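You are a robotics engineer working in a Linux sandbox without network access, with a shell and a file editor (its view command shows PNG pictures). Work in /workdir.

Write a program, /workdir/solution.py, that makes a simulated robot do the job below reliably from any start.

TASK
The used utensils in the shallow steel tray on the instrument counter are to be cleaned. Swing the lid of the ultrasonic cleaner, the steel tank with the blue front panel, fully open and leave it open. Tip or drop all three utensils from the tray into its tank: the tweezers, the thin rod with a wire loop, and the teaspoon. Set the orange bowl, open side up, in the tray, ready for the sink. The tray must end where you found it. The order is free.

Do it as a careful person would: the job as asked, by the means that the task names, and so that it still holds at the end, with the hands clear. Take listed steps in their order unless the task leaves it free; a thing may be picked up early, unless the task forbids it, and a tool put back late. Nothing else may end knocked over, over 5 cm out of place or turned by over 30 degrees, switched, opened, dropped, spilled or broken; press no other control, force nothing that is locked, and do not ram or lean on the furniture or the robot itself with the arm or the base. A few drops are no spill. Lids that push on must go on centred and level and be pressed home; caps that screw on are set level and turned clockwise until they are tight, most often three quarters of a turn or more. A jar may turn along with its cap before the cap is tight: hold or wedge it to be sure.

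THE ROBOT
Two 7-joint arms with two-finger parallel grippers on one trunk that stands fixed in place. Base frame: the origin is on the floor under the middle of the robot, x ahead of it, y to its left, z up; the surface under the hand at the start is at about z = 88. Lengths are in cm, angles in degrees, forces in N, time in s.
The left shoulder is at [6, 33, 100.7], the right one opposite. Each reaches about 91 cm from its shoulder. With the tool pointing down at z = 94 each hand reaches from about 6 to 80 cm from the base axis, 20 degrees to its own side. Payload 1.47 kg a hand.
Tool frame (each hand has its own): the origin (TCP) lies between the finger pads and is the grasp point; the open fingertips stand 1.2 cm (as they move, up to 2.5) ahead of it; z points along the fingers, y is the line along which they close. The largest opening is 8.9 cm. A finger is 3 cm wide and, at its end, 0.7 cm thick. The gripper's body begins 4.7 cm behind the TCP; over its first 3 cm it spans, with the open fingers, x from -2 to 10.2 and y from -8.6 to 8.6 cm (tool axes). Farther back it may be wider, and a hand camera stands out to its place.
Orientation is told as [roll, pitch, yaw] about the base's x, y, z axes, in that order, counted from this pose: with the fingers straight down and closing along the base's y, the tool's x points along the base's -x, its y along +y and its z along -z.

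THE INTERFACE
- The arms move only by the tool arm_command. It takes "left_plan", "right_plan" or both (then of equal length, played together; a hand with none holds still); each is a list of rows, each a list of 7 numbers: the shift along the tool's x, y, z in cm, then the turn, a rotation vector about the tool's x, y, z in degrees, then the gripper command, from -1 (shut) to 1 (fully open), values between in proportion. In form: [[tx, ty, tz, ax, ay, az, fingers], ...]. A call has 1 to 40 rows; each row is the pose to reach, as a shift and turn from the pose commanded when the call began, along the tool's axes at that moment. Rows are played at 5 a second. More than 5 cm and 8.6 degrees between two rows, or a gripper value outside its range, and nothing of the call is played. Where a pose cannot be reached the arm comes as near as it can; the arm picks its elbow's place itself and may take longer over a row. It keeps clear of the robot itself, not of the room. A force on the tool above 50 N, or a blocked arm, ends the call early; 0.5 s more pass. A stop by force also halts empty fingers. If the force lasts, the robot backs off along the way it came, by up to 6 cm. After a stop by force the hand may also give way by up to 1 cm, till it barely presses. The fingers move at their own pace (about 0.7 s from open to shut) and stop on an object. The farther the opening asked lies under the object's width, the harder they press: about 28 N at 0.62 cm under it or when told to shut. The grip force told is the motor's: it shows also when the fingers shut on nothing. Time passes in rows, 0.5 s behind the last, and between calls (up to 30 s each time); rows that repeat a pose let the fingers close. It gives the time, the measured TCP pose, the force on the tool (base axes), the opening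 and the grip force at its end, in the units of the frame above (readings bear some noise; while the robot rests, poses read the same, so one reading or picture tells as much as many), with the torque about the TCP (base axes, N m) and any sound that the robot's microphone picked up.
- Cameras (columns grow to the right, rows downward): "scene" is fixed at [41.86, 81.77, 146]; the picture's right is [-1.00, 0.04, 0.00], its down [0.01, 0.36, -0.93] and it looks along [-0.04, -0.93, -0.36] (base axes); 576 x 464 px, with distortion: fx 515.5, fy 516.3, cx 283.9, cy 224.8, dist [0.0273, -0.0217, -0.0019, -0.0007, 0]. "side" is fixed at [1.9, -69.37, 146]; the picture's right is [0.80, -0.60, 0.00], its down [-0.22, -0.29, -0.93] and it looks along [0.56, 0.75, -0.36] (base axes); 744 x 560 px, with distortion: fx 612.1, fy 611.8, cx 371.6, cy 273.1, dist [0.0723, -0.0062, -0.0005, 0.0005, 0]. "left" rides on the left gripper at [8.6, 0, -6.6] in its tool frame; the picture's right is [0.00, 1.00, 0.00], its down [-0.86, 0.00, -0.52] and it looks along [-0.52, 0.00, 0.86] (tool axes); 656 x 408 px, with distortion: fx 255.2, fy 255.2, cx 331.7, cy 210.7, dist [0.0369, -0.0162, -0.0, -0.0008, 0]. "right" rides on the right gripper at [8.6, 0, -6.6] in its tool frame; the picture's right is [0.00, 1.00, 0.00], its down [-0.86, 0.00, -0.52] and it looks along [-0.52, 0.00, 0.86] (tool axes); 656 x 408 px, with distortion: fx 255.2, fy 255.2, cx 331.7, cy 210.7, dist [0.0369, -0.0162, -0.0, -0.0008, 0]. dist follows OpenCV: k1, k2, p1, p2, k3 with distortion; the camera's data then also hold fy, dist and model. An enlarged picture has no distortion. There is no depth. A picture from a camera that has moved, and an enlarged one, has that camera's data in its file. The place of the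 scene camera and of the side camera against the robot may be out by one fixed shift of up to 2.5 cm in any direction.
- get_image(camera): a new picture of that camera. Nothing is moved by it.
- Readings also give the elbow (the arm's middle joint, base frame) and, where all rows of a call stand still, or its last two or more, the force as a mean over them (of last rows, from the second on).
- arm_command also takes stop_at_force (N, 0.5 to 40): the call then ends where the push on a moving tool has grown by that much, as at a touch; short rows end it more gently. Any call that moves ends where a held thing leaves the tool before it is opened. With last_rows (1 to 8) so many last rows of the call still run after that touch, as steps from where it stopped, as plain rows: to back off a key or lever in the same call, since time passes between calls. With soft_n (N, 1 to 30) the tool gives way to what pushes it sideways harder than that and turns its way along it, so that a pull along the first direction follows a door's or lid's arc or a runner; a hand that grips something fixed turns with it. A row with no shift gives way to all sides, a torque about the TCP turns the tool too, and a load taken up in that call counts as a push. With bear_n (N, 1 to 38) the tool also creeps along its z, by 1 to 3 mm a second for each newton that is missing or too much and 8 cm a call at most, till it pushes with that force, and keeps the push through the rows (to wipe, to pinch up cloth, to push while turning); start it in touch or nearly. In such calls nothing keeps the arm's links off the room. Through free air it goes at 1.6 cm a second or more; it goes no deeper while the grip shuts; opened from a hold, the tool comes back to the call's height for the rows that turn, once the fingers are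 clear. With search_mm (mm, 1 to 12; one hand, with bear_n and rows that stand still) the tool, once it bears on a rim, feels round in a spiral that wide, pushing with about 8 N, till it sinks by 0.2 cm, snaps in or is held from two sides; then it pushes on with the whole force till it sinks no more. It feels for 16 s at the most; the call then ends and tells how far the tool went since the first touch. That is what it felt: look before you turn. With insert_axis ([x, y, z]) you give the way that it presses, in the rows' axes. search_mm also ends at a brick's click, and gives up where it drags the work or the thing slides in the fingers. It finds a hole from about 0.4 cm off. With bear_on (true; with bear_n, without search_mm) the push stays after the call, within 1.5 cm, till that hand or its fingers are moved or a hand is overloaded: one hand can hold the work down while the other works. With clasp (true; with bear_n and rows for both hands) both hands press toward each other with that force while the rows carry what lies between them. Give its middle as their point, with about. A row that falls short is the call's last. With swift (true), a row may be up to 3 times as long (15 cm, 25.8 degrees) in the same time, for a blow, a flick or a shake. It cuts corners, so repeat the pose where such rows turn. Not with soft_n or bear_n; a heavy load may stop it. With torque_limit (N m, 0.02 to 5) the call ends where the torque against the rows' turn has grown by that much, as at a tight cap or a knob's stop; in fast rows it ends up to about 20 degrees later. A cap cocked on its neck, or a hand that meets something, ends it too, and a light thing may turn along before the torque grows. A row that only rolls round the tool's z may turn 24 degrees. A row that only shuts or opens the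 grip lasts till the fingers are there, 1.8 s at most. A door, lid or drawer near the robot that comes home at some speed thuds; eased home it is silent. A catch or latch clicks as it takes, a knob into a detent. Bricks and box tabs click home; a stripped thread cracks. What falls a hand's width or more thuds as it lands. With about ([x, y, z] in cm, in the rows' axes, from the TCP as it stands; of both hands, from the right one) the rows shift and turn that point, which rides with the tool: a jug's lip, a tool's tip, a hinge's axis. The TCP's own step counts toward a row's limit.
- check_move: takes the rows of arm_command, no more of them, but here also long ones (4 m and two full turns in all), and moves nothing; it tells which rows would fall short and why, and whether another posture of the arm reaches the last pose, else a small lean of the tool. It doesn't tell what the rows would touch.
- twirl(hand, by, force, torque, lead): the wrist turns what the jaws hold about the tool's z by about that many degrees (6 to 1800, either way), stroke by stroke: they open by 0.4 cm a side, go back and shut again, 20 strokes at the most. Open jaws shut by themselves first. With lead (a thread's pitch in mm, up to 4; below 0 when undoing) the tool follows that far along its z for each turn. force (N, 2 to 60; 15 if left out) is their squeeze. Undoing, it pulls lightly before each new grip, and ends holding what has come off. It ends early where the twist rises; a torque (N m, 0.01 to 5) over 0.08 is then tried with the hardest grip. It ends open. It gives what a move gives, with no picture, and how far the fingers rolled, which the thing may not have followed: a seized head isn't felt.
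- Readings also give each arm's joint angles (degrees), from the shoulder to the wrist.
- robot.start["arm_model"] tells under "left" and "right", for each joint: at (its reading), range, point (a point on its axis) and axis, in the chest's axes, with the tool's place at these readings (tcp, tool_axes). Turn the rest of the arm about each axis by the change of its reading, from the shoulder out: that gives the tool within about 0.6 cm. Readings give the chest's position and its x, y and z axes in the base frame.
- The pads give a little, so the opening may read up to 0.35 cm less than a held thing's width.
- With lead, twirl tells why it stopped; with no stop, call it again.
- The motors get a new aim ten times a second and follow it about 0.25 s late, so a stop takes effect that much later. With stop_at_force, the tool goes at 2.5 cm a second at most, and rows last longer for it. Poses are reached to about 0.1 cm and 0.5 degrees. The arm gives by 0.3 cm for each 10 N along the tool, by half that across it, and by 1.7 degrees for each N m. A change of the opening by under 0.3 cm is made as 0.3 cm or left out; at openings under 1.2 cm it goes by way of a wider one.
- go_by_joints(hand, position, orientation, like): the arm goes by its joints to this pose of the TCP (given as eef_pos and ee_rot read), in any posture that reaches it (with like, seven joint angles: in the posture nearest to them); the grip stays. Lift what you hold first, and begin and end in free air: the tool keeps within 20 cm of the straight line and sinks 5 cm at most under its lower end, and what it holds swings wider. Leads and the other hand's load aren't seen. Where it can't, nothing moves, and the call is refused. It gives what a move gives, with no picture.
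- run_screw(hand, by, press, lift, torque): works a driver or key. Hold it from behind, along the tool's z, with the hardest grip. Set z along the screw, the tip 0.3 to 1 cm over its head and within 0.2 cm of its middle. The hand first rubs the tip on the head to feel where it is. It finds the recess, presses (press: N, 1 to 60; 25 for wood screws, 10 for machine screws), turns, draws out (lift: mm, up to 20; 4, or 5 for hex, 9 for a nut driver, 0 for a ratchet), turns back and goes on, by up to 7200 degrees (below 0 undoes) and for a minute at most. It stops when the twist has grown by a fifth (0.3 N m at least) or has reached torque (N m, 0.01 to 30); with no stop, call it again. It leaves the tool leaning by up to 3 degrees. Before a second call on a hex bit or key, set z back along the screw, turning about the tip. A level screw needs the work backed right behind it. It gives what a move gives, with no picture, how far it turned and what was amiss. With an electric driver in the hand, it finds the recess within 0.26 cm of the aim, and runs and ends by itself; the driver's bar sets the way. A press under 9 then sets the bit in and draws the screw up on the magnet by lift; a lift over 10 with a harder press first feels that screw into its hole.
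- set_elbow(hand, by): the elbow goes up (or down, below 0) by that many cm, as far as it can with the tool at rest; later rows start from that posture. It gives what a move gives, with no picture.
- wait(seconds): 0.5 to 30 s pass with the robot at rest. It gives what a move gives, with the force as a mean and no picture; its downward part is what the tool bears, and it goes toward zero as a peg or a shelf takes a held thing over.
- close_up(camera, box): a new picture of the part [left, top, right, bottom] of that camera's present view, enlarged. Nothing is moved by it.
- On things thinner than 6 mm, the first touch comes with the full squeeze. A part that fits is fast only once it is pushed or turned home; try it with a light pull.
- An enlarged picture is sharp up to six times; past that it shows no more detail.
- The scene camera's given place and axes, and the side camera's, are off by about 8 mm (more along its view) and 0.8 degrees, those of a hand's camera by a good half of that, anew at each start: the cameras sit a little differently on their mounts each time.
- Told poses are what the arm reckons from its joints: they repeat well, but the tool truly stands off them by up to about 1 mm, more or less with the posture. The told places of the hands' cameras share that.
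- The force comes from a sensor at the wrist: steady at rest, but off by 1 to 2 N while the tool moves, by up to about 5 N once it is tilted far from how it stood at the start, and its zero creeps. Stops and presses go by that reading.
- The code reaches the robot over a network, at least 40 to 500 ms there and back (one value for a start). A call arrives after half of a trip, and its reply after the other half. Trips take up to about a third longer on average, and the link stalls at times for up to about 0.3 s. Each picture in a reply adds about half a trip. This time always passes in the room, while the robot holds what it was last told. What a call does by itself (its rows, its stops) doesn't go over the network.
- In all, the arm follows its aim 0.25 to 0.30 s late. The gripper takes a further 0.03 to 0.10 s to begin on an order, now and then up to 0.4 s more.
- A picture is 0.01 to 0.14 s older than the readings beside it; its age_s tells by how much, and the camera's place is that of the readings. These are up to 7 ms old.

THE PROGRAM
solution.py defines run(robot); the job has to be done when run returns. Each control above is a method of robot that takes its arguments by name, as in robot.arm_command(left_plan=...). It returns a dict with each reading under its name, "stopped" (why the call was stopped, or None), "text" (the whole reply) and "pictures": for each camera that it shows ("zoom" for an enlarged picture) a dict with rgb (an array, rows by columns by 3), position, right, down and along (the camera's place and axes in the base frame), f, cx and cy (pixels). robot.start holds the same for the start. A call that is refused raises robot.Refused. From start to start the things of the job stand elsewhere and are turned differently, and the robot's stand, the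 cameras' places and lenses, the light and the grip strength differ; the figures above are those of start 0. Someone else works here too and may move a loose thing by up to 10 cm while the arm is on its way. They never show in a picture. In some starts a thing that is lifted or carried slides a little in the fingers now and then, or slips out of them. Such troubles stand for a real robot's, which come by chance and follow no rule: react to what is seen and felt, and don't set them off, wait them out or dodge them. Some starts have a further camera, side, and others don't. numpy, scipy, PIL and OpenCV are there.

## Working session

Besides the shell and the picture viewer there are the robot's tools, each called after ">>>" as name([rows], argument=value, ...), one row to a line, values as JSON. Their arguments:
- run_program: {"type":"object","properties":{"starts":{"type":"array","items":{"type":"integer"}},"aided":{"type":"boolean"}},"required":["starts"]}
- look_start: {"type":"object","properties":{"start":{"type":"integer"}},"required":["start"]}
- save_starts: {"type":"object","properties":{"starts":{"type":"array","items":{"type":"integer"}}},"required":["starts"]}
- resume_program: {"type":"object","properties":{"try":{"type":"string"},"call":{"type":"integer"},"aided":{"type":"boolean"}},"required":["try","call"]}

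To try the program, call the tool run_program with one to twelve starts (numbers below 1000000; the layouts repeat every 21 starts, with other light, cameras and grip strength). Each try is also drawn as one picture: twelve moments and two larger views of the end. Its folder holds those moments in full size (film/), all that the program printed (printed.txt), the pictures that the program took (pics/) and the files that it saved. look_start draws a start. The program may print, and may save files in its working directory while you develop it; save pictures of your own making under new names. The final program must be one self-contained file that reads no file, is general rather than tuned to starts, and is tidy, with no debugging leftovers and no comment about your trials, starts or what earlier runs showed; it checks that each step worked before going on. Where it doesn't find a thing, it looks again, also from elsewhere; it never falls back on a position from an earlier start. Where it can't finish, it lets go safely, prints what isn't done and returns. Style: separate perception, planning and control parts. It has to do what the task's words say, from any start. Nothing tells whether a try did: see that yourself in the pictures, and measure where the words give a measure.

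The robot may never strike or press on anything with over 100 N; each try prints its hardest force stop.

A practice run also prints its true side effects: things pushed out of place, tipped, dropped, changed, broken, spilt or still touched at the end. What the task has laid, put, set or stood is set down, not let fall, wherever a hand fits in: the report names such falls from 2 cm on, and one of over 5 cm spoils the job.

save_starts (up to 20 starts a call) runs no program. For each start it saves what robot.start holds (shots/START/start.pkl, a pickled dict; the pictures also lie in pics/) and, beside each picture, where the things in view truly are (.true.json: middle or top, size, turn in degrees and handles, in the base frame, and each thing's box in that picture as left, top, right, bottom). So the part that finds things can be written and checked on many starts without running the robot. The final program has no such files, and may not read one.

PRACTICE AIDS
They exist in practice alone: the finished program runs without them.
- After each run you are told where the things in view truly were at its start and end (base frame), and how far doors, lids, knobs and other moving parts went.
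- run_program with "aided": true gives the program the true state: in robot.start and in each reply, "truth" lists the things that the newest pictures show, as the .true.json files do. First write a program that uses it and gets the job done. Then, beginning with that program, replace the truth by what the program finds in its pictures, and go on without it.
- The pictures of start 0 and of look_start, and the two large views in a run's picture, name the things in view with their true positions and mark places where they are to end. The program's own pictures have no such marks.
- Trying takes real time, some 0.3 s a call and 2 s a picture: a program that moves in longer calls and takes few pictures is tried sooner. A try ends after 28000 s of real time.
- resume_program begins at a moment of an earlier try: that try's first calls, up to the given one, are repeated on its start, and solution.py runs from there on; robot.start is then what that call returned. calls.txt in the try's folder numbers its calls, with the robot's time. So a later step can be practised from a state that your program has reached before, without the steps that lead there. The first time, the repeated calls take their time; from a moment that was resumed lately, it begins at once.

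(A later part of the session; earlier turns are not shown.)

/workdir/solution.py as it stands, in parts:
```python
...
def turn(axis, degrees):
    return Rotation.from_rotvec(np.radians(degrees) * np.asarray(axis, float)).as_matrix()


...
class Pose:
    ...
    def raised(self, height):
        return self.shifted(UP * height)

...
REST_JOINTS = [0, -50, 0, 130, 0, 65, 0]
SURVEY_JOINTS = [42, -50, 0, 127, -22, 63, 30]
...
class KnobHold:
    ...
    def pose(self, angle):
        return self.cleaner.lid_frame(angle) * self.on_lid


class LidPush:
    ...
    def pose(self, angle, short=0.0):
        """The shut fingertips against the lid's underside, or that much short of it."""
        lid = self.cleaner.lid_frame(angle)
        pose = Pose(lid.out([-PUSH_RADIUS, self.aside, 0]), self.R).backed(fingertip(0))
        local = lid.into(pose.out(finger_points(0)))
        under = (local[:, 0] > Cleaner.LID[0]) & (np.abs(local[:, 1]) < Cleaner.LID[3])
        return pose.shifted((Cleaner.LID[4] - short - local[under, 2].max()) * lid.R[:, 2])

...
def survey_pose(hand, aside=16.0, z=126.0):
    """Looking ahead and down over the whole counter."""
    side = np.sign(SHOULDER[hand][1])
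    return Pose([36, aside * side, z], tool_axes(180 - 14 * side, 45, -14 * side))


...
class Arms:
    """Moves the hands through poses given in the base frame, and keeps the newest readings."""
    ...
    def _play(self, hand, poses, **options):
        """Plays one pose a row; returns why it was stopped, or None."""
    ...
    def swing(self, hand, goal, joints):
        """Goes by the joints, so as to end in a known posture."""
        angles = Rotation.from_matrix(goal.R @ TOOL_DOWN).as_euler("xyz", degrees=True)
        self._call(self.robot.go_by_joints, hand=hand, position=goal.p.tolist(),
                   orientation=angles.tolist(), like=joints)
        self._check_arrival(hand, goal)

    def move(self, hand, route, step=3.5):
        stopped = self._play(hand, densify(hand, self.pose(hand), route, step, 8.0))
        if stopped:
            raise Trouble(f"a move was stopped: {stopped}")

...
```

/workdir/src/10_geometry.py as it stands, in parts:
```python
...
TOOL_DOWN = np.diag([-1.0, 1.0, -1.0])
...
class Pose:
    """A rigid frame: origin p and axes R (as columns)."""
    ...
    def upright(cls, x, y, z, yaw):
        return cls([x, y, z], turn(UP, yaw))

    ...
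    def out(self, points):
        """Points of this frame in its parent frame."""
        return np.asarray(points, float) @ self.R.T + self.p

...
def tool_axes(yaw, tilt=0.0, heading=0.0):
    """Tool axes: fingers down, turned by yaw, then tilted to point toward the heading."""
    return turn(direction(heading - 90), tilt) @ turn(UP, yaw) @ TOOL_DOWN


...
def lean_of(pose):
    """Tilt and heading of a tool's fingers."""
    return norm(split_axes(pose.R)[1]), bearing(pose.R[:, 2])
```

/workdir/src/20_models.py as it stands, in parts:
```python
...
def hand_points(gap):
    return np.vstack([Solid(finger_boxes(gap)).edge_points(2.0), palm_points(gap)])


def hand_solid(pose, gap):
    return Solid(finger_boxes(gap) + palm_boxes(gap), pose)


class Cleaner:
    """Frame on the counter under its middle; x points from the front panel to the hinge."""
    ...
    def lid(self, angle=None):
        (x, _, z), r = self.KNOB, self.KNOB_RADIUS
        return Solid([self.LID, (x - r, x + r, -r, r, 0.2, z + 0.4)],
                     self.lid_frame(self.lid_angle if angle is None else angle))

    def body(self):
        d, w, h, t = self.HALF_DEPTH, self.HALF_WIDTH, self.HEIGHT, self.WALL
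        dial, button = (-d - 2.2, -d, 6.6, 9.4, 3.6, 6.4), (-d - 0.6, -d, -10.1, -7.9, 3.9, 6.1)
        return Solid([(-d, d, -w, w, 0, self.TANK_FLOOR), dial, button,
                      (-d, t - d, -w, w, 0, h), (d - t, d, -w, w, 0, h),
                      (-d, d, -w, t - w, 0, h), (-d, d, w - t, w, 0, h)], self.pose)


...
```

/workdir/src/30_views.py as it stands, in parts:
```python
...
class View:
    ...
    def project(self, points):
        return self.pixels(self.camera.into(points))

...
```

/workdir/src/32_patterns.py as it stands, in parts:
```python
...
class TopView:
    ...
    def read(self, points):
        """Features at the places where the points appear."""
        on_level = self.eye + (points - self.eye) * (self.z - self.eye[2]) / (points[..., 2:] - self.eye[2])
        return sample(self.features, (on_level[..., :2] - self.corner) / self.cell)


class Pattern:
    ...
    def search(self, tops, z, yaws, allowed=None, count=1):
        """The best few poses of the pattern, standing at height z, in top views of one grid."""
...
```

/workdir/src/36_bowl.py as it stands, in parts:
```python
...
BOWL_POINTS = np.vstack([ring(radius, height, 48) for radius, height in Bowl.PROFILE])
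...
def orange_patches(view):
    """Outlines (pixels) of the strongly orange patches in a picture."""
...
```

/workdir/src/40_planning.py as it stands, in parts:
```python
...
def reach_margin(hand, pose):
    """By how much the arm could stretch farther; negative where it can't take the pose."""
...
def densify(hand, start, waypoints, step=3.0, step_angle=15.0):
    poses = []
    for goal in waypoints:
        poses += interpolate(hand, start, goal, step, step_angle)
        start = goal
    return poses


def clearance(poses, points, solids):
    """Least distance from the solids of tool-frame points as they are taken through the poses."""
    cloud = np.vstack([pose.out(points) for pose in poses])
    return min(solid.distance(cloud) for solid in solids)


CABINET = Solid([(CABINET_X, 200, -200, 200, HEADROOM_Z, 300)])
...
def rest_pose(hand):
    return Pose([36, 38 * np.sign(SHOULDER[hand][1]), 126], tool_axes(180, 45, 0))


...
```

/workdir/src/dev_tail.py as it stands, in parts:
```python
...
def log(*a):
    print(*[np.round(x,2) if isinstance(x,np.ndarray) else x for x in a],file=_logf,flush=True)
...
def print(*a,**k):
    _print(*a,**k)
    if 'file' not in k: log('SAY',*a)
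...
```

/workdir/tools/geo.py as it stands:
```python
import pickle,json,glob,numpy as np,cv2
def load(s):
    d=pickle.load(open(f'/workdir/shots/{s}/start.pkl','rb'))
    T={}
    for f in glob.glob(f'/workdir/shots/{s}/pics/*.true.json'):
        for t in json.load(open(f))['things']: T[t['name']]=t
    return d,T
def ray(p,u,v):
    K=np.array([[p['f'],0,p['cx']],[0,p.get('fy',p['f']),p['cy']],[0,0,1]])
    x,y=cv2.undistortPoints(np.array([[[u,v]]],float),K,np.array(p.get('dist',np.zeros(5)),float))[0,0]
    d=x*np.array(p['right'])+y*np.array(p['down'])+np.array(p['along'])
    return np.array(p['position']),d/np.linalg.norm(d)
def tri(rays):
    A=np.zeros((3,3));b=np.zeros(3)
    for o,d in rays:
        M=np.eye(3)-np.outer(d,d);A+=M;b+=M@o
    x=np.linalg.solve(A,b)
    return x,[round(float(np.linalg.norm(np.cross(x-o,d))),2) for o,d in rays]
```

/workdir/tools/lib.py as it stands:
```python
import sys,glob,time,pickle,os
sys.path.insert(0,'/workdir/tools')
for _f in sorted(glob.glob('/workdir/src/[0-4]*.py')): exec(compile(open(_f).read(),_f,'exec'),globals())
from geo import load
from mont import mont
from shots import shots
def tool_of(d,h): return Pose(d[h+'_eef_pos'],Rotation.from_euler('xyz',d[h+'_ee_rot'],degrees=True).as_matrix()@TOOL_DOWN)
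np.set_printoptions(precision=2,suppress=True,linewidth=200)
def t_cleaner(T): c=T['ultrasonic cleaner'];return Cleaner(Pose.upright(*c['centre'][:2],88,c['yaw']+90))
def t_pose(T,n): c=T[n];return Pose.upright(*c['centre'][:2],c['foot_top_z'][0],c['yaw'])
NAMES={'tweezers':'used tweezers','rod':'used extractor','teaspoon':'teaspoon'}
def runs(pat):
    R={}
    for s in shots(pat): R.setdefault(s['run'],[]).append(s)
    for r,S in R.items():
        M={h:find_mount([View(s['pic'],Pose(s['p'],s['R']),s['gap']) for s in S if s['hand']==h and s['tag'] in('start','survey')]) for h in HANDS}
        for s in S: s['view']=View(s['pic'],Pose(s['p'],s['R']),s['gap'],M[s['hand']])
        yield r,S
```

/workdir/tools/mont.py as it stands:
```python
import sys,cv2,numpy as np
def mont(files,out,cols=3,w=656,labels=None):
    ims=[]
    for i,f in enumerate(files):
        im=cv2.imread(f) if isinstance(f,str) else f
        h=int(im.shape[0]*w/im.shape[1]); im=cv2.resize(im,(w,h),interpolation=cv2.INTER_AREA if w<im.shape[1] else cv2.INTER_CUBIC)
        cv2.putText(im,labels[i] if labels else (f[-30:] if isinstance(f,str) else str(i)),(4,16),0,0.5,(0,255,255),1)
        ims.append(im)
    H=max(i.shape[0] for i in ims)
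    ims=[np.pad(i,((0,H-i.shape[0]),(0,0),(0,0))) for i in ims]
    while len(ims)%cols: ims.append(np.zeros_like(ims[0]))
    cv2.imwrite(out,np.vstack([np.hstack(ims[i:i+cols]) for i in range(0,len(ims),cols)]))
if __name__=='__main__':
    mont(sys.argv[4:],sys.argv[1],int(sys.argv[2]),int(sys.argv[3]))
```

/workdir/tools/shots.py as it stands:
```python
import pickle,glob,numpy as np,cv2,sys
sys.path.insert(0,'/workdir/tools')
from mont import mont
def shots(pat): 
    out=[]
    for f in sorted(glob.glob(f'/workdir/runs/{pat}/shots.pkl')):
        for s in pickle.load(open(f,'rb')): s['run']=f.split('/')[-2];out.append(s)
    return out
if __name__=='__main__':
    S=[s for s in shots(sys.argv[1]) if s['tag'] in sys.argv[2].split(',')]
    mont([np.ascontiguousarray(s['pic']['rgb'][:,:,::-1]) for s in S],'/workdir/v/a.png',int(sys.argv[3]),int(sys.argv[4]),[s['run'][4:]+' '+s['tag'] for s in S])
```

```bash
cd /workdir; cat > /tmp/a.py <<'E'
exec(open('/workdir/tools/lib.py').read())
def P(p,r): return Pose(p,Rotation.from_euler('xyz',r,degrees=True).as_matrix()@TOOL_DOWN)
c=Cleaner(Pose.upright(51.76,-8.17,88,-0.5),40)
L=P([51.22,-4.63,122.14],[29,21,154]);R=P([46.65,-17.83,113.97],[-1,75,-163])
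goal=Pose(rest_pose('left').p,tool_axes(180,*lean_of(L)))
print(lean_of(L))
sol={'cab':CABINET,'body':c.body(),'lid':c.lid(),'other':hand_solid(R,0)}
for g in (goal,rest_pose('left')):
  ps=densify('left',L,[g])
  for k,s in sol.items(): print(k,[round(clearance([p],hand_points(5.5),[s]),1) for p in [L]+ps])
  print([round(reach_margin('left',p),1) for p in ps])
E
python3 /tmp/a.py; grep -n "SAY\|stopped\|refus" runs/011_start21/log.txt | cut -c1-220 | head -40
```

```text
(35.26128751662165, -83.11681073259557)
cab [0.7, 0.5, 0.3, 0.1, -0.2, 0.2, 0.6, 1.1, 1.8, 2.4, 3.2, 4.0, 4.9, 5.8, 6.7, 7.7, 8.5]
body [13.9, 13.1, 12.8, 13.0, 13.5, 14.5, 15.9, 17.5, 19.4, 21.1, 22.8, 24.6, 26.6, 28.8, 31.0, 33.3, 35.8]
lid [3.4, 2.8, 2.3, 1.9, 3.4, 5.5, 7.1, 8.9, 11.0, 13.4, 15.9, 18.5, 21.2, 23.9, 26.6, 29.4, 32.2]
other [9.9, 11.4, 13.3, 15.4, 17.7, 20.1, 22.5, 25.0, 27.5, 30.1, 32.7, 35.4, 38.1, 40.8, 43.5, 46.3, 49.0]
[8.8, 10.0, 11.1, 12.0, 12.8, 13.5, 14.0, 14.4, 14.7, 14.7, 14.6, 14.4, 14.0, 13.5, 12.8, 12.0]
cab [0.7, 0.1, 0.4, 0.9, 1.8, 3.4, 5.4, 7.4, 9.3, 11.1, 12.1, 12.0, 12.1, 12.4, 12.9, 13.6, 14.5]
body [13.9, 13.2, 13.0, 13.3, 14.0, 15.2, 16.1, 16.9, 18.0, 19.5, 21.2, 23.2, 25.3, 27.6, 29.9, 32.3, 34.9]
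lid [3.4, 3.0, 2.6, 2.3, 3.9, 5.3, 6.5, 8.1, 10.3, 12.8, 15.4, 18.1, 20.8, 23.6, 26.4, 29.1, 31.5]
other [9.9, 11.4, 13.2, 15.3, 17.5, 19.8, 22.2, 24.7, 27.1, 29.4, 31.7, 34.1, 36.6, 39.0, 41.5, 44.0, 46.6]
[8.9, 10.4, 11.8, 13.1, 14.4, 15.7, 16.9, 18.1, 19.3, 20.4, 21.5, 22.6, 23.6, 24.6, 25.6, 26.5]
54:  #38 76.9 r 28 [65.93, -14.94, 120.1] [1, 75, -160] F [-1.2, 0.4, -0.1] g 0.0 q [44, -4, -31, 124, -21, -17, 16] stopped in row 19 (right hand): the force on the tool changed by as much as
72:  #52 101.3 r 9 [36.53, -5.02, 90.92] [0, 0, -87] F [-0.2, -0.5, 0.6] g 1.95 q [26, -6, 16, 134, 2, 52, -52] stopped in row 7 (right hand): the force on the tool changed by as much as 
95:  #68 131.1 r 9 [30.15, -4.9, 91.1] [-12, 0, -90] F [0.2, -0.1, 0.7] g 1.22 q [28, -9, 17, 135, 12, 63, -53] stopped in row 7 (right hand): the force on the tool changed by as much as 
102:  #72 135.6 r 20 [31.06, -4.95, 96.67] [-12, 0, -90] F [0.3, 0.0, -0.1] g 0.0 q [27, -11, 16, 127, 12, 73, -52] stopped in row 1 (right hand): the held thing left the tool; the commanded 
105:SAY Trying again, since the held thing slipped out of the fingers.
116:  #81 147.4 r 8 [32.13, -2.46, 92.19] [0, 0, -91] F [0.0, 0.0, 0.1] g 1.57 q [28, -10, 21, 135, 5, 55, -43] stopped in row 8 (right hand): the force on the tool changed by as much as 
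123:SAY Trying again, since the fingers missed the rod.
134:  #93 164.0 r 9 [32.41, -2.38, 91.67] [0, 0, -94] F [-0.1, 0.1, 0.2] g 2.18 q [27, -9, 21, 135, 4, 54, -40] stopped in row 9 (right hand): the force on the tool changed by as much as 
143:SAY Trying again, since the fingers missed the rod.
155:  #106 181.6 r 9 [30.1, -6.8, 90.9] [0, 0, -93] F [-0.3, -0.3, 0.6] g 1.25 q [28, -19, 19, 145, 8, 53, -46] stopped in row 7 (right hand): the force on the tool changed by as much as 
159:  #109 185.1 r 5 [30.08, -6.76, 95.47] [0, 0, -93] F [0.1, -0.1, -0.1] g 0.0 q [28, -23, 18, 140, 8, 61, -47] stopped in row 5 (right hand): the held thing left the tool; the commanded 
162:SAY Trying again, since the held thing slipped out of the fingers.
174:  #119 200.2 r 10 [32.37, -7.52, 90.9] [0, 0, -96] F [-0.1, 0.0, 0.3] g 1.25 q [26, -16, 17, 143, 6, 52, -45] stopped in row 7 (right hand): the force on the tool changed by as much as 
197:  #135 229.4 r 10 [30.07, -7.52, 91.08] [-12, 0, -92] F [0.0, 0.0, 0.1] g 1.25 q [27, -13, 14, 138, 12, 63, -54] stopped in row 8 (right hand): the force on the tool changed by as much as 
214:SAY Trying again, since a move was refused: it found no way there; nothing moved.
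237:  #160 286.4 l 22 [28.93, -6.14, 94.43] [-12, 0, 120] F [-0.5, 0.1, 0.8] g 0.64 q [36, -1, 29, 122, -13, 60, 12] stopped in row 19 (left hand): the force on the tool changed by as much as 
254:SAY Trying again, since the bowl wasn't found.
266:SAY Trying again, since the bowl wasn't found.
278:SAY Trying again, since the bowl wasn't found.
290:SAY Trying again, since the bowl wasn't found.
```

```bash
cd /workdir; python3 - <<'E'
import re
s=open('tools/lib.py').read()
s=s.replace("s['tag'] in('start','survey')])","s['tag'].split('/')[0] in('start','survey','__init__','<dictcomp>') and s['gap']>8.7][:2])")
open('tools/lib.py','w').write(s)
E
python3 - <<'E'
exec(open('/workdir/tools/lib.py').read())
import collections
for s in shots('*'):
    pass
c=collections.Counter((s['run'],s['tag']) for s in shots('01*'))
for k,v in c.items(): print(k,v)
E
```

```text
('010_start21', 'start') 2
('010_start21', 'survey') 2
('010_start21', 'knob') 1
('010_start21', 'entry') 1
('010_start21', 'pushed') 1
('010_start21', 'open') 1
('010_start21', 'tray') 7
('010_start21', 'prepinch') 6
('010_start21', 'lost') 6
('010_start24', 'start') 2
('010_start24', 'survey') 2
('010_start24', 'knob') 1
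('010_start24', 'entry') 1
('010_start24', 'pushed') 1
('010_start24', 'open') 1
('010_start24', 'tray') 5
('010_start24', 'prepinch') 4
('010_start24', 'held') 3
('010_start24', 'tank') 3
('010_start24', 'lost') 1
('010_start24', 'bowl') 1
('010_start24', 'bowlgrip') 1
('010_start24', 'bowlup') 1
('010_start24', 'bowlover') 1
('010_start24', 'end') 1
('010_start28', 'start') 2
('010_start28', 'survey') 2
('010_start28', 'knob') 1
('010_start28', 'entry') 1
('010_start28', 'pushed') 1
('010_start28', 'open') 1
('010_start28', 'tray') 1
('010_start39', 'start') 2
('010_start39', 'survey') 2
('010_start39', 'knob') 1
('010_start39', 'entry') 1
('010_start39', 'pushed') 1
('010_start39', 'open') 1
('010_start39', 'tray') 4
('010_start39', 'prepinch') 3
('010_start39', 'held') 3
('010_start39', 'tank') 3
('010_start39', 'bowl') 1
('010_start39', 'bowlgrip') 1
('010_start39', 'bowlup') 1
('010_start39', 'bowlover') 1
('010_start39', 'end') 1
('011_start21', '__init__') 2
('011_start21', 'survey') 6
('011_start21', 'take_knob/open_lid') 1
('011_start21', 'lid_is_open/open_lid') 1
('011_start21', 'look_in_tray/empty_tray') 7
('011_start21', 'take_utensil/empty_tray') 7
('011_start21', 'look_for_bowl/set_bowl') 18
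('011_start21', 'bowl_stays/<genexpr>/take_bowl') 2
('011_start28', '__init__') 2
('011_start28', 'survey') 4
('011_start28', 'take_knob/open_lid') 3
('011_start28', 'lid_is_open/open_lid') 1
('011_start28', 'look_in_tray/empty_tray') 3
('011_start28', 'take_utensil/empty_tray') 3
('011_start28', 'look_for_bowl/set_bowl') 5
```

```bash
cd /workdir; sed -n '88,104p;148,162p;190,213p' runs/011_start21/log.txt | cut -c1-150; grep -n "spoon" runs/010_start21/log.txt | cut -c1-150 | head -30
```

```text
SEE find_utensils [('teaspoon', [29.5, -5.0, 88.4], 90.0), ('rod', [31.5, -5.0, 88.4], 93.0)] []
  #63 123.6 r 2 [34.02, -4.54, 106.1] [0, 0, -90] F [0.1, 0.0, 0.0] g 1.22 q [26, -16, 17, 117, 5, 78, -48] 
  #64 124.8 r 3 [31.88, -7.77, 99.89] [-12, 0, -90] F [0.0, 0.1, 0.0] g 1.22 q [25, -15, 13, 126, 11, 79, -56] 
  #65 close_up right [290, 11, 368, 242]
SEE follow_utensil ('teaspoon', [29.5, -5.0, 88.4], 90.0) []
  #66 126.5 r 4 [30.89, -4.85, 95.44] [-12, 0, -90] F [-0.2, -0.1, 0.0] g 1.22 q [27, -11, 16, 129, 12, 71, -52] 
  #67 129.0 r 9 [30.12, -4.89, 91.44] [-12, 0, -90] F [0.1, 0.0, 0.0] g 1.22 q [28, -9, 17, 134, 12, 64, -53] 
  #68 131.1 r 9 [30.15, -4.9, 91.1] [-12, 0, -90] F [0.2, -0.1, 0.7] g 1.22 q [28, -9, 17, 135, 12, 63, -53] stopped in row 7 (right hand): the force 
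  #69 131.8 r 1 [30.11, -4.91, 91.21] [-12, 0, -90] F [0.1, -0.1, 0.0] g 1.22 q [28, -9, 17, 135, 12, 63, -53] 
  #70 133.0 r 2 [30.11, -4.91, 91.21] [-12, 0, -90] F [0.0, 0.0, 0.0] g 0.67 q [28, -9, 17, 135, 12, 63, -53] 
      truth teaspoon [29.7, -5.0, 89.1] 90.0 7 None
  #71 134.6 r 5 [31.01, -4.95, 95.57] [-12, 0, -90] F [0.1, -0.1, 0.0] g 0.0 q [27, -11, 16, 129, 12, 71, -53] 
      truth used extractor [32.1, -5.0, 88.7] 89.0 0 None
      truth teaspoon [30.7, -6.3, 89.4] 89.0 8 None
  #72 135.6 r 20 [31.06, -4.95, 96.67] [-12, 0, -90] F [0.3, 0.0, -0.1] g 0.0 q [27, -11, 16, 127, 12, 73, -52] stopped in row 1 (right hand): the hel
      truth teaspoon [30.6, -6.4, 89.1] 90.0 13 None
  #73 136.6 r 2 [31.9, -5.0, 100.58] [-12, 0, -90] F [0.0, -0.2, -0.2] g 0.0 q [26, -12, 15, 121, 11, 79, -52] 
SEE find_utensils [('teaspoon', [30.1, -6.9, 88.4], 87.0), ('rod', [32.6, -5.0, 88.4], 84.0)] []
  #101 174.6 r 2 [33.95, -4.63, 105.93] [0, 0, -90] F [-0.1, -0.2, -0.3] g 1.25 q [26, -16, 16, 118, 5, 78, -49] 
  #102 175.8 r 3 [29.92, -9.59, 99.89] [0, 0, -93] F [0.1, -0.2, -0.3] g 1.25 q [27, -29, 15, 138, 7, 70, -49] 
  #103 close_up right [293, 12, 370, 244]
SEE follow_utensil ('teaspoon', [30.1, -6.9, 88.4], 87.0) []
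  #104 177.2 r 4 [30.11, -6.81, 95.34] [0, 0, -93] F [0.1, -0.2, 0.2] g 1.25 q [28, -22, 18, 140, 8, 62, -46] 
  #105 179.6 r 9 [30.07, -6.82, 91.23] [0, 0, -93] F [0.1, 0.0, -0.1] g 1.25 q [28, -19, 19, 145, 8, 54, -46] 
  #106 181.6 r 9 [30.1, -6.8, 90.9] [0, 0, -93] F [-0.3, -0.3, 0.6] g 1.25 q [28, -19, 19, 145, 8, 53, -46] stopped in row 7 (right hand): the force o
  #107 182.3 r 1 [30.09, -6.8, 91.02] [0, 0, -93] F [0.1, -0.1, -0.1] g 1.25 q [28, -19, 19, 145, 8, 53, -46] 
  #108 183.5 r 2 [30.09, -6.8, 91.03] [0, 0, -93] F [0.0, 0.0, -0.2] g 0.67 q [28, -19, 19, 145, 8, 53, -46] 
      truth teaspoon [30.1, -6.9, 89.1] 89.0 13 None
  #109 185.1 r 5 [30.08, -6.76, 95.47] [0, 0, -93] F [0.1, -0.1, -0.1] g 0.0 q [28, -23, 18, 140, 8, 61, -47] stopped in row 5 (right hand): the held 
      truth teaspoon [29.5, -7.6, 89.1] 88.0 13 None
  #110 186.1 r 2 [30.05, -6.81, 99.49] [0, 0, -93] F [-0.2, 0.0, -0.2] g 0.0 q [28, -25, 17, 135, 8, 68, -47] 
SAY Trying again, since the held thing slipped out of the fingers.
SEE find_utensils [('teaspoon', [29.5, -7.6, 88.4], 88.0)] []
  #130 222.3 r 2 [33.97, -4.66, 106.04] [0, 0, -90] F [-0.1, 0.3, -0.1] g 1.25 q [27, -16, 16, 118, 4, 78, -48] 
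  #131 223.5 r 3 [31.8, -10.47, 99.82] [-12, 0, -92] F [-0.2, 0.1, 0.0] g 1.25 q [25, -19, 10, 129, 11, 79, -57] 
  #132 close_up right [289, 12, 367, 243]
SEE follow_utensil ('teaspoon', [29.5, -7.6, 88.4], 88.0) []
  #133 225.0 r 4 [30.99, -7.5, 95.46] [-12, 0, -92] F [-0.3, -0.2, -0.1] g 1.25 q [27, -14, 13, 132, 12, 71, -54] 
  #134 227.4 r 9 [30.07, -7.54, 91.49] [-12, 0, -92] F [0.9, 0.0, -0.1] g 1.25 q [27, -13, 14, 138, 12, 64, -54] 
  #135 229.4 r 10 [30.07, -7.52, 91.08] [-12, 0, -92] F [0.0, 0.0, 0.1] g 1.25 q [27, -13, 14, 138, 12, 63, -54] stopped in row 8 (right hand): the fo
      truth teaspoon [30.0, -7.6, 89.1] 86.0 5 None
  #136 230.2 r 1 [30.06, -7.52, 91.17] [-12, 0, -92] F [0.0, 0.2, 0.0] g 1.25 q [27, -13, 14, 138, 12, 64, -54] 
      truth teaspoon [29.9, -7.6, 89.1] 85.0 0 None
  #137 231.6 r 2 [30.04, -7.53, 91.15] [-12, 0, -92] F [-0.1, 0.1, -0.2] g 0.32 q [27, -13, 14, 138, 12, 64, -54] 
      truth teaspoon [30.0, -7.6, 89.5] 78.0 76 None
  #138 233.2 r 5 [31.03, -7.56, 95.57] [-12, 0, -92] F [0.0, -0.1, -0.4] g 0.32 q [27, -14, 13, 132, 11, 71, -54] 
      truth teaspoon [31.0, -7.6, 93.9] 78.0 76 None
  #139 238.1 r 20 [57.58, -5.01, 114.27] [11, 6, -90] F [-0.3, -0.2, -0.5] g 0.32 q [22, 14, 8, 74, -2, 80, -60] 
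      truth teaspoon [58.2, -4.9, 112.7] 82.0 96 None
  #140 241.8 r 16 [57.57, -4.9, 106.34] [11, 6, -90] F [-0.1, -0.1, -0.2] g 0.32 q [21, 12, 8, 90, -2, 66, -59] 
      truth teaspoon [58.2, -4.8, 104.8] 82.0 96 None
  #141 243.0 r 2 [57.58, -4.9, 106.34] [11, 6, -90] F [0.1, 0.2, -0.1] g 3.01 q [21, 12, 8, 90, -2, 66, -60] 
      truth used tweezers [59.9, -4.8, 97.8] 60.0 0 None
      truth teaspoon [61.3, -4.6, 98.1] 110.0 0 None
  #142 244.3 r 3 [57.56, -4.79, 114.27] [10, 6, -90] F [-0.1, 0.0, 0.0] g 3.01 q [22, 14, 9, 74, -2, 80, -59] 
  #143 250.3 r 24 [35.97, -38.04, 125.98] [-6, 11, 180] F [0.1, 0.1, -0.3] g 3.01 q [17, -32, -18, 97, -4, 103, 0] 
5:      truth teaspoon [29.5, -5.0, 89.1] 90.0 0 None
55:pinches [('tweezers', 0.4), ('rod', np.float64(-0.52)), ('teaspoon', -0.11)]
79:pinches [('tweezers', 0.4), ('rod', np.float64(-1.14)), ('teaspoon', -0.75)]
102:pinches [('tweezers', 0.4), ('rod', np.float64(-1.14)), ('teaspoon', -0.75)]
125:pinches [('tweezers', 0.4), ('rod', np.float64(-1.14)), ('teaspoon', -0.75)]
148:pinches [('tweezers', -0.01), ('rod', np.float64(-0.97)), ('teaspoon', -0.75)]
172:pinches [('tweezers', 0.4), ('rod', np.float64(-0.97)), ('teaspoon', -0.75)]
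194:      truth teaspoon [29.3, -5.0, 89.1] 90.0 13 None
197:pinches [('tweezers', 0.36), ('rod', np.float64(-1.06)), ('teaspoon', np.float64(-0.4))]
```

```bash
cd /workdir; python3 tools/shots.py '011*' 'look_in_tray/empty_tray' 5 380; python3 - <<'E'
exec(open('/workdir/tools/lib.py').read())
for s in shots('011_start28'):
    if 'empty' in s['tag']: print(s['tag'],s['pic']['rgb'].shape,s['pic']['f'])
E
```

```text
look_in_tray/empty_tray (412, 656, 3) 457.7
take_utensil/empty_tray (412, 656, 3) 675.2
look_in_tray/empty_tray (412, 656, 3) 457.7
take_utensil/empty_tray (412, 656, 3) 467.3
look_in_tray/empty_tray (412, 656, 3) 457.7
take_utensil/empty_tray (412, 656, 3) 559.0
```

View /workdir/v/a.png

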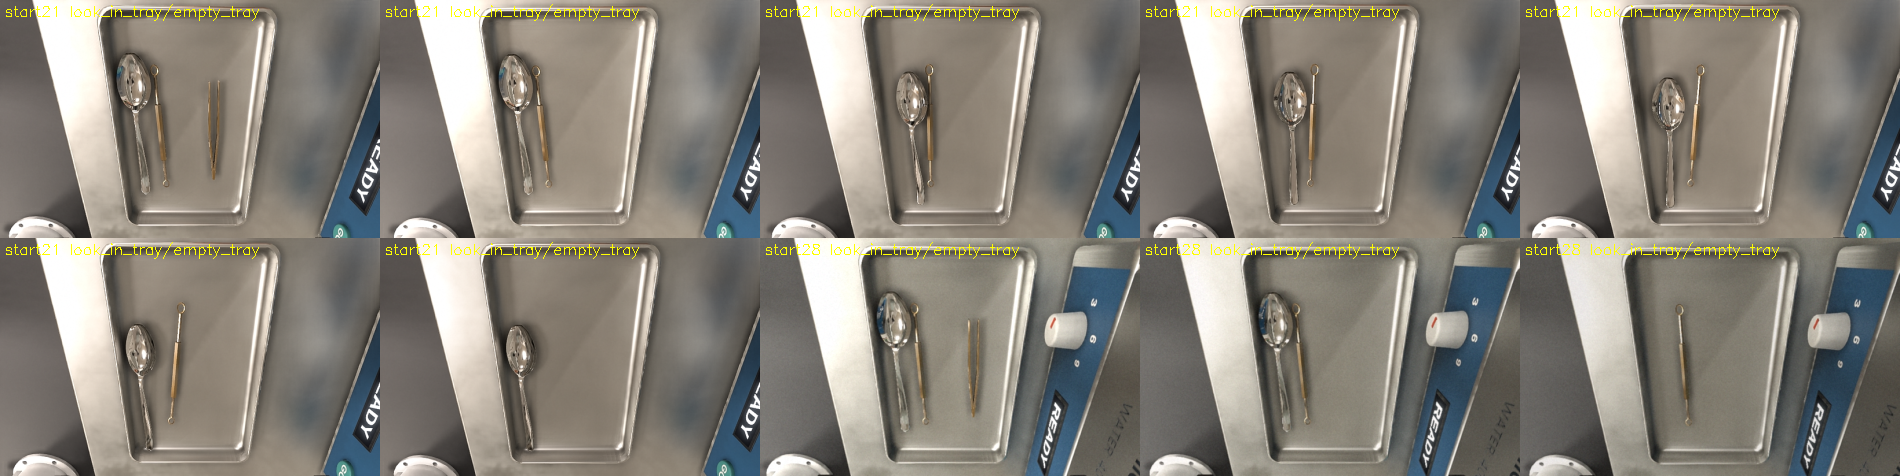

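```bash
cd /workdir; cat src/[0-5]*.py > solution.py; cat >> solution.py <<'E'

def run(robot):
    a=Arms(robot);h='left'
    def q(t): print(t,[round(x) for x in a.readings[h+'_joint angles']],a.pose(h).p.round(1))
    q('start')
    flipped=[-54,-31,11,100,-144,-76,139]
    def sw(t,p,j):
        try: a.swing(h,p,j)
        except Trouble as e: print(e)
        q(t)
    r=rest_pose(h)
    sw('rest',r,[-1,-60,-6,131,-1,64,-6])
    if abs(a.readings[h+'_joint angles'][4])<90: sw('flip',r,flipped)
    r2=Pose([40,38,126],tool_axes(180,85,0))
    try: a.move(h,[r2])
    except Trouble as e: print(e)
    q('level')
    sw('level swing',r2,[0,-55,0,140,0,15,0])
    try: a.move(h,[r])
    except Trouble as e: print(e)
    q('back')
E
```

```text
(no output)
```

>>> resume_program(try="011_start28", call=54)

```text
start 28: the program ran to its end; ended at 125 s after 4 calls; force stops 0; side effects: sonic lid is still touched; picture: runs/012_start28/film.png
truly, at the start (base frame, cm): ultrasonic cleaner lid middle [51.6, -8.3, 106.5], turned to -0.0 degrees (shut 0.0, open 100.0); used tweezers middle [36.5, -5.0, 88.8], turned 93.0 degrees; ultrasonic cleaner middle [51.7, -8.3, 97.0], turned -91.0 degrees; used extractor middle [31.5, -5.0, 88.7], turned 93.0 degrees; teaspoon middle [29.5, -5.0, 89.1], turned 90.0 degrees; orange mask bowl middle [32.7, 20.6, 90.6], turned -151.0 degrees; used instrument tray middle [34.0, -5.0, 89.2], turned 90.0 degrees; ultrasonic cleaner minutes dial middle [42.5, -0.2, 93.0], turned to 0.0 degrees (shut 0.0, open 120.0); ultrasonic cleaner start button middle [43.2, -17.2, 93.0], slid to -0.0 (shut 0.0, open 0.2)
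truly, at the end (base frame, cm): ultrasonic cleaner lid middle [53.5, -8.3, 112.0], turned to 39.2 degrees (shut 0.0, open 100.0); used tweezers middle [36.5, -5.0, 88.8], turned 93.0 degrees; ultrasonic cleaner middle [51.7, -8.3, 97.0], turned -91.0 degrees; used extractor middle [31.5, -5.0, 88.7], turned 93.0 degrees; teaspoon middle [29.5, -5.0, 89.1], turned 90.0 degrees; orange mask bowl middle [32.7, 20.6, 90.6], turned -151.0 degrees; used instrument tray middle [34.0, -5.0, 89.2], turned 90.0 degrees; ultrasonic cleaner start button middle [43.2, -17.2, 93.0], slid to -0.0 (shut 0.0, open 0.2); ultrasonic cleaner minutes dial middle [42.4, -0.2, 93.0], turned to 0.0 degrees (shut 0.0, open 120.0); ultrasonic cleaner cord middle [72.6, -6.7, 92.6]; sponge middle [75.0, -22.0, 89.6]; tweezers pouch middle [41.0, 39.0, 88.5], turned -90.0 degrees; ultrasonic cleaner plug middle [83.8, -5.0, 104.0], turned -90.0 degrees; pouch sealer seconds dial middle [49.5, 57.3, 93.8], turned to 0.0 degrees (shut 0.0, open 120.0); extractor pouch middle [41.0, 50.0, 88.5], turned -86.0 degrees; disinfectant spray trigger middle [76.1, 37.0, 106.0], turned to -0.0 degrees (shut 0.0, open 20.0)
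truly, parts that move: ultrasonic cleaner lid turns from 0 (shut) to 100 (open) degrees: -0 at the start, -0 to 40.1 on the way, 39.2 at the end; ultrasonic cleaner minutes dial turns from 0 (shut) to 120 (open) degrees: 0 at the start, 0 to 0 on the way, 0 at the end; ultrasonic cleaner start button slides from 0 (shut) to 2 (open) mm: -0 at the start, -0 to -0 on the way, -0 at the end; pouch sealer seconds dial turns from 0 (shut) to 120 (open) degrees: 0 at the start, 0 to 0 on the way, 0 at the end; disinfectant spray trigger turns from 0 (shut) to 20 (open) degrees: -0 at the start, -0 to -0 on the way, -0 at the end; tap spout turns from 0 (shut) to 60 (open) degrees: 0 at the start, 0 to 0 on the way, 0 at the end
start [-54, -31, 11, 100, -144, -76, 139] [ 36.  38. 126.]
rest [-56, -32, 12, 101, -143, -77, 138] [ 36.  38. 126.]
level [-28, -52, -12, 144, -105, -35, 92] [ 40.1  38.  126. ]
level swing [-29, -52, -12, 145, -103, -36, 91] [ 40.  38. 126.]
back [-58, -32, 12, 101, -142, -77, 137] [ 36.  38. 126.]
```

```bash
cd /workdir; cat > tools/fk.py <<'E'
import pickle,numpy as np
from scipy.spatial.transform import Rotation as Ro
_d=pickle.load(open('/workdir/shots/0/start.pkl','rb'))
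def fk(h,q):
    m=_d['arm_model'][h];R=np.eye(3);t=np.zeros(3);pts=[]
    for a,p,ax,qq in zip(m['at'],m['point'],m['axis'],q):
        p=np.array(p);pts.append(R@p+t+[0,0,100.7]);r=Ro.from_rotvec(np.radians(qq-a)*np.array(ax)).as_matrix()
        t=t+R@(p-r@p);R=R@r
    return R@m['tcp']+t+[0,0,100.7],R@np.array(m['tool_axes']).T,np.array(pts)
E
python3 - <<'E'
exec(open('/workdir/tools/fk.py').read())
np.set_printoptions(precision=0,suppress=True,linewidth=200)
for a,b in(([2,-12,-34,87,36,126,-15],[-1,-60,-6,131,-1,64,-6]),([2,-12,-34,87,36,126,-15],[-54,-31,11,100,-144,-76,139]),([-54,-31,11,100,-144,-76,139],[-1,-60,-6,131,-1,64,-6]),([-28,-52,-12,144,-105,-35,92],[0,-55,0,140,0,15,0])):
    print(np.array([fk('left',q)[0] for q in np.linspace(a,b,9)]).T)
E
```

```text
[[ 36.  36.  36.  36.  36.  36.  36.  36.  36.]
 [ 38.  38.  38.  38.  38.  38.  38.  38.  38.]
 [126. 125. 125. 124. 124. 124. 124. 125. 126.]]
[[ 36.  41.  41.  41.  42.  45.  48.  46.  36.]
 [ 38.  51.  65.  71.  68.  57.  46.  39.  38.]
 [126. 123. 129. 141. 153. 158. 152. 139. 126.]]
[[ 36.  43.  45.  44.  41.  39.  38.  38.  36.]
 [ 38.  34.  31.  33.  37.  43.  46.  45.  38.]
 [126. 134. 143. 151. 155. 153. 146. 136. 126.]]
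[[ 40.  41.  42.  42.  43.  43.  43.  44.  44.]
 [ 38.  38.  38.  38.  38.  38.  38.  36.  33.]
 [126. 131. 135. 138. 139. 140. 139. 138. 136.]]
```

```bash
cd /workdir; python3 - <<'E'
import re,glob,pickle
for f in sorted(glob.glob('runs/*/log.txt')):
    bad=[];neg=0
    for l in open(f):
        m=re.search(r"#(\d+) \S+ ([lr]) (\d+) .* q \[([-\d, ]+)\]",l)
        if m:
            q=eval(m.group(4))
            neg+=q[5]<0
            if abs(q[4])>80 or q[5]<-30: bad.append((m.group(1),m.group(2),m.group(3),q[4],q[5]))
    print(f,neg,bad[:8])
for s in range(21):
    d=pickle.load(open(f'shots/{s}/start.pkl','rb'))
    if s in(0,7,10,12,14,18): print(s,d['right_eef_pos'],d['right_ee_rot'],d['right_joint angles'],d['left_eef_pos'],d['left_joint angles'])
E
```

```text
runs/008_start0/log.txt 8 []
runs/008_start18/log.txt 0 []
runs/008_start5/log.txt 4 [('6', 'r', '10', 87, 27), ('10', 'r', '2', 87, 27), ('11', 'r', '2', 83, 31)]
runs/010_start21/log.txt 65 [('26', 'r', '7', -143, -75), ('29', 'r', '12', -154, -84), ('32', 'r', '3', -150, -76), ('35', 'r', '4', -148, -71), ('36', 'r', '7', -146, -66), ('37', 'r', '10', -145, -66), ('38', 'r', '1', -145, -67), ('39', 'r', '2', -145, -67)]
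runs/010_start24/log.txt 5 []
runs/010_start28/log.txt 4 []
runs/010_start39/log.txt 4 []
runs/011_start21/log.txt 11 [('145', 'r', '0', -144, -76), ('197', 'l', '0', -144, -76)]
runs/011_start28/log.txt 20 [('54', 'l', '0', -144, -76), ('111', 'r', '0', -144, -76), ('112', 'l', '13', -174, -85), ('113', 'l', '2', -174, -85), ('115', 'l', '23', -146, -95), ('116', 'l', '14', -168, -86), ('118', 'l', '23', -146, -95), ('119', 'l', '14', -169, -86)]
0 [27.36, -16.63, 131.07] [0.0, 0.0, 0.0] [50.8, -19.4, -7.9, 74.9, -3.2, 124.4, -138.5] [29.16, 13.44, 131.11] [43.5, -13.3, -2.3, 69.9, -0.7, 123.3, -138.9]
7 [32.71, -33.03, 122.99] [0.0, 0.0, 0.0] [66.7, -42.4, -30.2, 98.7, -22.5, 117.7, -147.5] [30.52, 9.58, 133.55] [33.0, 0.5, 10.8, 48.7, -0.1, 130.8, -136.2]
10 [32.72, -33.01, 131.18] [0.0, 0.0, 0.0] [52.5, -24.4, -28.0, 74.1, -14.0, 126.9, -161.8] [29.96, 11.35, 131.18] [40.6, -9.3, 1.2, 65.8, 0.2, 123.6, -138.2]
12 [32.69, -33.09, 131.08] [0.0, -0.1, 0.0] [-69.3, -29.0, 33.2, 73.9, 20.1, 129.1, 153.5] [28.47, 14.51, 131.08] [55.6, -15.9, -10.6, 71.8, -3.4, 123.7, -136.8]
14 [32.68, -32.98, 131.19] [0.0, 0.0, 0.1] [56.1, -25.2, -29.3, 74.0, -15.2, 127.3, -160.3] [29.38, 12.78, 131.21] [44.4, -11.9, -2.6, 68.2, -0.6, 123.7, -138.6]
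18 [32.69, -33.07, 122.97] [-0.2, -0.1, 0.0] [-66.1, -42.3, 30.0, 98.8, 22.2, 117.3, 147.7] [29.72, 12.02, 131.2] [35.3, -10.6, 4.6, 67.0, 1.0, 123.5, -139.5]
```

```bash
cd /workdir; cat src/[0-5]*.py > solution.py; cat >> solution.py <<'E'

def run(robot):
    a=Arms(robot);h='left'
    J=lambda:[round(x) for x in a.readings[h+'_joint angles']]
    def q(t): print(t,J(),a.pose(h).p.round(1),a.readings['t'])
    flipped=[-54,-31,11,100,-144,-76,139]
    def sw(t,p,j):
        try: a.swing(h,p,j)
        except Trouble as e: print(e)
        q(t)
    def mv(t,p):
        try: a.move(h,[p])
        except Trouble as e: print(e)
        q(t)
    r=rest_pose(h)
    r2=Pose([36,38,126],tool_axes(180,85,0))
    mv('level',r2)
    m=robot.start.get('arm_model') or MODEL
    def fk(q):
        pose=Pose(m[h]['tcp'],np.transpose(m[h]['tool_axes']))
        for at,p,ax,x in reversed(list(zip(m[h]['at'],m[h]['point'],m[h]['axis'],q))):
            R=turn(ax,x-at);pose=Pose(p-R@p,R)*pose
        return pose.raised(100.7)
    q0=np.array(J(),float);q1=q0.copy();q1[5]=30
    a._play(h,[fk(x) for x in np.linspace(q0,q1,14)[1:]]);q('through')
    q0=np.array(J(),float)
    try: a._play(h,[fk(x) for x in np.linspace(q0,[0,-60,0,140,0,40,0],25)[1:]])
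    except Trouble as e: print(e)
    q('round')
    mv('rest',r)
    sw('flip',Pose([36,30,126],r.R),flipped)
    sw('unflip',Pose([33,38,130],r.R),REST_JOINTS)
    sw('unflip2',survey_pose(h),SURVEY_JOINTS)
E
python3 - <<'E'
import pickle
d=pickle.load(open('/workdir/shots/0/start.pkl','rb'))
open('/workdir/solution.py','a').write('\nMODEL='+repr(d['arm_model'])+'\n')
E
```

```text
(no output)
```

>>> resume_program(try="011_start28", call=54)

```text
start 28: the program ran to its end; ended at 141 s after 7 calls; force stops 0; side effects: sonic lid is still touched; picture: runs/013_start28/film.png
truly, at the start (base frame, cm): ultrasonic cleaner lid middle [51.6, -8.3, 106.5], turned to -0.0 degrees (shut 0.0, open 100.0); used tweezers middle [36.5, -5.0, 88.8], turned 93.0 degrees; ultrasonic cleaner middle [51.7, -8.3, 97.0], turned -91.0 degrees; used extractor middle [31.5, -5.0, 88.7], turned 93.0 degrees; teaspoon middle [29.5, -5.0, 89.1], turned 90.0 degrees; orange mask bowl middle [32.7, 20.6, 90.6], turned -151.0 degrees; used instrument tray middle [34.0, -5.0, 89.2], turned 90.0 degrees; ultrasonic cleaner minutes dial middle [42.5, -0.2, 93.0], turned to 0.0 degrees (shut 0.0, open 120.0); ultrasonic cleaner start button middle [43.2, -17.2, 93.0], slid to -0.0 (shut 0.0, open 0.2)
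truly, at the end (base frame, cm): ultrasonic cleaner lid middle [53.5, -8.3, 112.0], turned to 39.2 degrees (shut 0.0, open 100.0); used tweezers middle [36.5, -5.0, 88.8], turned 93.0 degrees; ultrasonic cleaner middle [51.7, -8.3, 97.0], turned -91.0 degrees; used extractor middle [31.5, -5.0, 88.7], turned 93.0 degrees; teaspoon middle [29.5, -5.0, 89.1], turned 90.0 degrees; orange mask bowl middle [32.7, 20.6, 90.6], turned -151.0 degrees; used instrument tray middle [34.0, -5.0, 89.2], turned 90.0 degrees; ultrasonic cleaner start button middle [43.2, -17.2, 93.0], slid to -0.0 (shut 0.0, open 0.2); ultrasonic cleaner minutes dial middle [42.4, -0.2, 93.0], turned to 0.0 degrees (shut 0.0, open 120.0); ultrasonic cleaner cord middle [72.6, -6.7, 92.6]; sponge middle [75.0, -22.0, 89.6]; ultrasonic cleaner plug middle [83.8, -5.0, 104.0], turned -90.0 degrees; measuring jug middle [64.6, 20.6, 95.5], turned -170.0 degrees; tweezers pouch middle [41.0, 39.0, 88.5], turned -90.0 degrees
truly, parts that move: ultrasonic cleaner lid turns from 0 (shut) to 100 (open) degrees: -0 at the start, -0 to 39.3 on the way, 39.2 at the end; ultrasonic cleaner minutes dial turns from 0 (shut) to 120 (open) degrees: 0 at the start, 0 to 0 on the way, 0 at the end; ultrasonic cleaner start button slides from 0 (shut) to 2 (open) mm: -0 at the start, -0 to -0 on the way, -0 at the end; pouch sealer seconds dial turns from 0 (shut) to 120 (open) degrees: 0 at the start, 0 to 0 on the way, 0 at the end; disinfectant spray trigger turns from 0 (shut) to 20 (open) degrees: -0 at the start, -0 to -0 on the way, -0 at the end; pouch sealer arm turns from 0 (shut) to 26 (open) degrees: -0 at the start, -0 to -0 on the way, -0 at the end
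level [-31, -58, -15, 145, -113, -40, 99] [ 36.  38. 126.] 121.9
through [-36, -57, -13, 145, -113, 27, 102] [ 27.2  66.  131.2] 125.2
round [24, -62, -11, 138, -30, 45, 22] [ 40.8  33.  127.9] 130.6
rest [26, -64, -15, 130, -24, 69, 14] [ 36.  38. 126.] 132.0
flip [-56, -40, 20, 102, -142, -77, 148] [ 36.   30.  125.9] 135.9
unflip [-54, -30, 8, 92, -145, -84, 140] [ 33.   38.1 130. ] 137.0
unflip2 [42, -50, -1, 127, -22, 63, 30] [ 35.9  16.  126. ] 140.8
```

```bash
cd /workdir; cat runs/013*/printed.txt
```

```text
level [-31, -58, -15, 145, -113, -40, 99] [ 36.  38. 126.] 121.9
through [-36, -57, -13, 145, -113, 27, 102] [ 27.2  66.  131.2] 125.2
round [24, -62, -11, 138, -30, 45, 22] [ 40.8  33.  127.9] 130.6
rest [26, -64, -15, 130, -24, 69, 14] [ 36.  38. 126.] 132.0
flip [-56, -40, 20, 102, -142, -77, 148] [ 36.   30.  125.9] 135.9
unflip [-54, -30, 8, 92, -145, -84, 140] [ 33.   38.1 130. ] 137.0
unflip2 [42, -50, -1, 127, -22, 63, 30] [ 35.9  16.  126. ] 140.8
```

```bash
cd /workdir; cat > /tmp/b.py <<'E'
exec(open('/workdir/tools/lib.py').read())
ims=[];lab=[]
for r,S in runs('01[01]*'):
    k=0
    for s in S:
        if 'bowl' in s['tag'] or s['tag'] in('survey','end'):
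            if s['tag']=='survey' and s['hand']=='right': continue
            v=s['view'];T=s['truth'];b=T['orange mask bowl'];pose=t_pose(T,'orange mask bowl')
            px=v.project(pose.out(BOWL_POINTS));c=px.mean(0);h=int(np.ptp(px,axis=0).max()*0.85)
            if not(0<c[0]<656 and 0<c[1]<408): continue
            k+=1
            if r=='011_start21' and k>9: continue
            im=v.rgb.astype(np.uint8).copy()
            for p in orange_patches(v): cv2.polylines(im,[p.astype(np.int32)],True,(0,255,0),1)
            im=cv2.copyMakeBorder(im,400,400,400,400,cv2.BORDER_CONSTANT)
            ims.append(im[int(c[1])+400-h:int(c[1])+400+h,int(c[0])+400-h:int(c[0])+400+h,::-1].copy());lab.append(r[9:]+' '+s['tag'][:8])
print(len(ims))
mont(ims,'/workdir/v/a.png',8,200,lab)
E
python3 /tmp/b.py
```

```text
30
```

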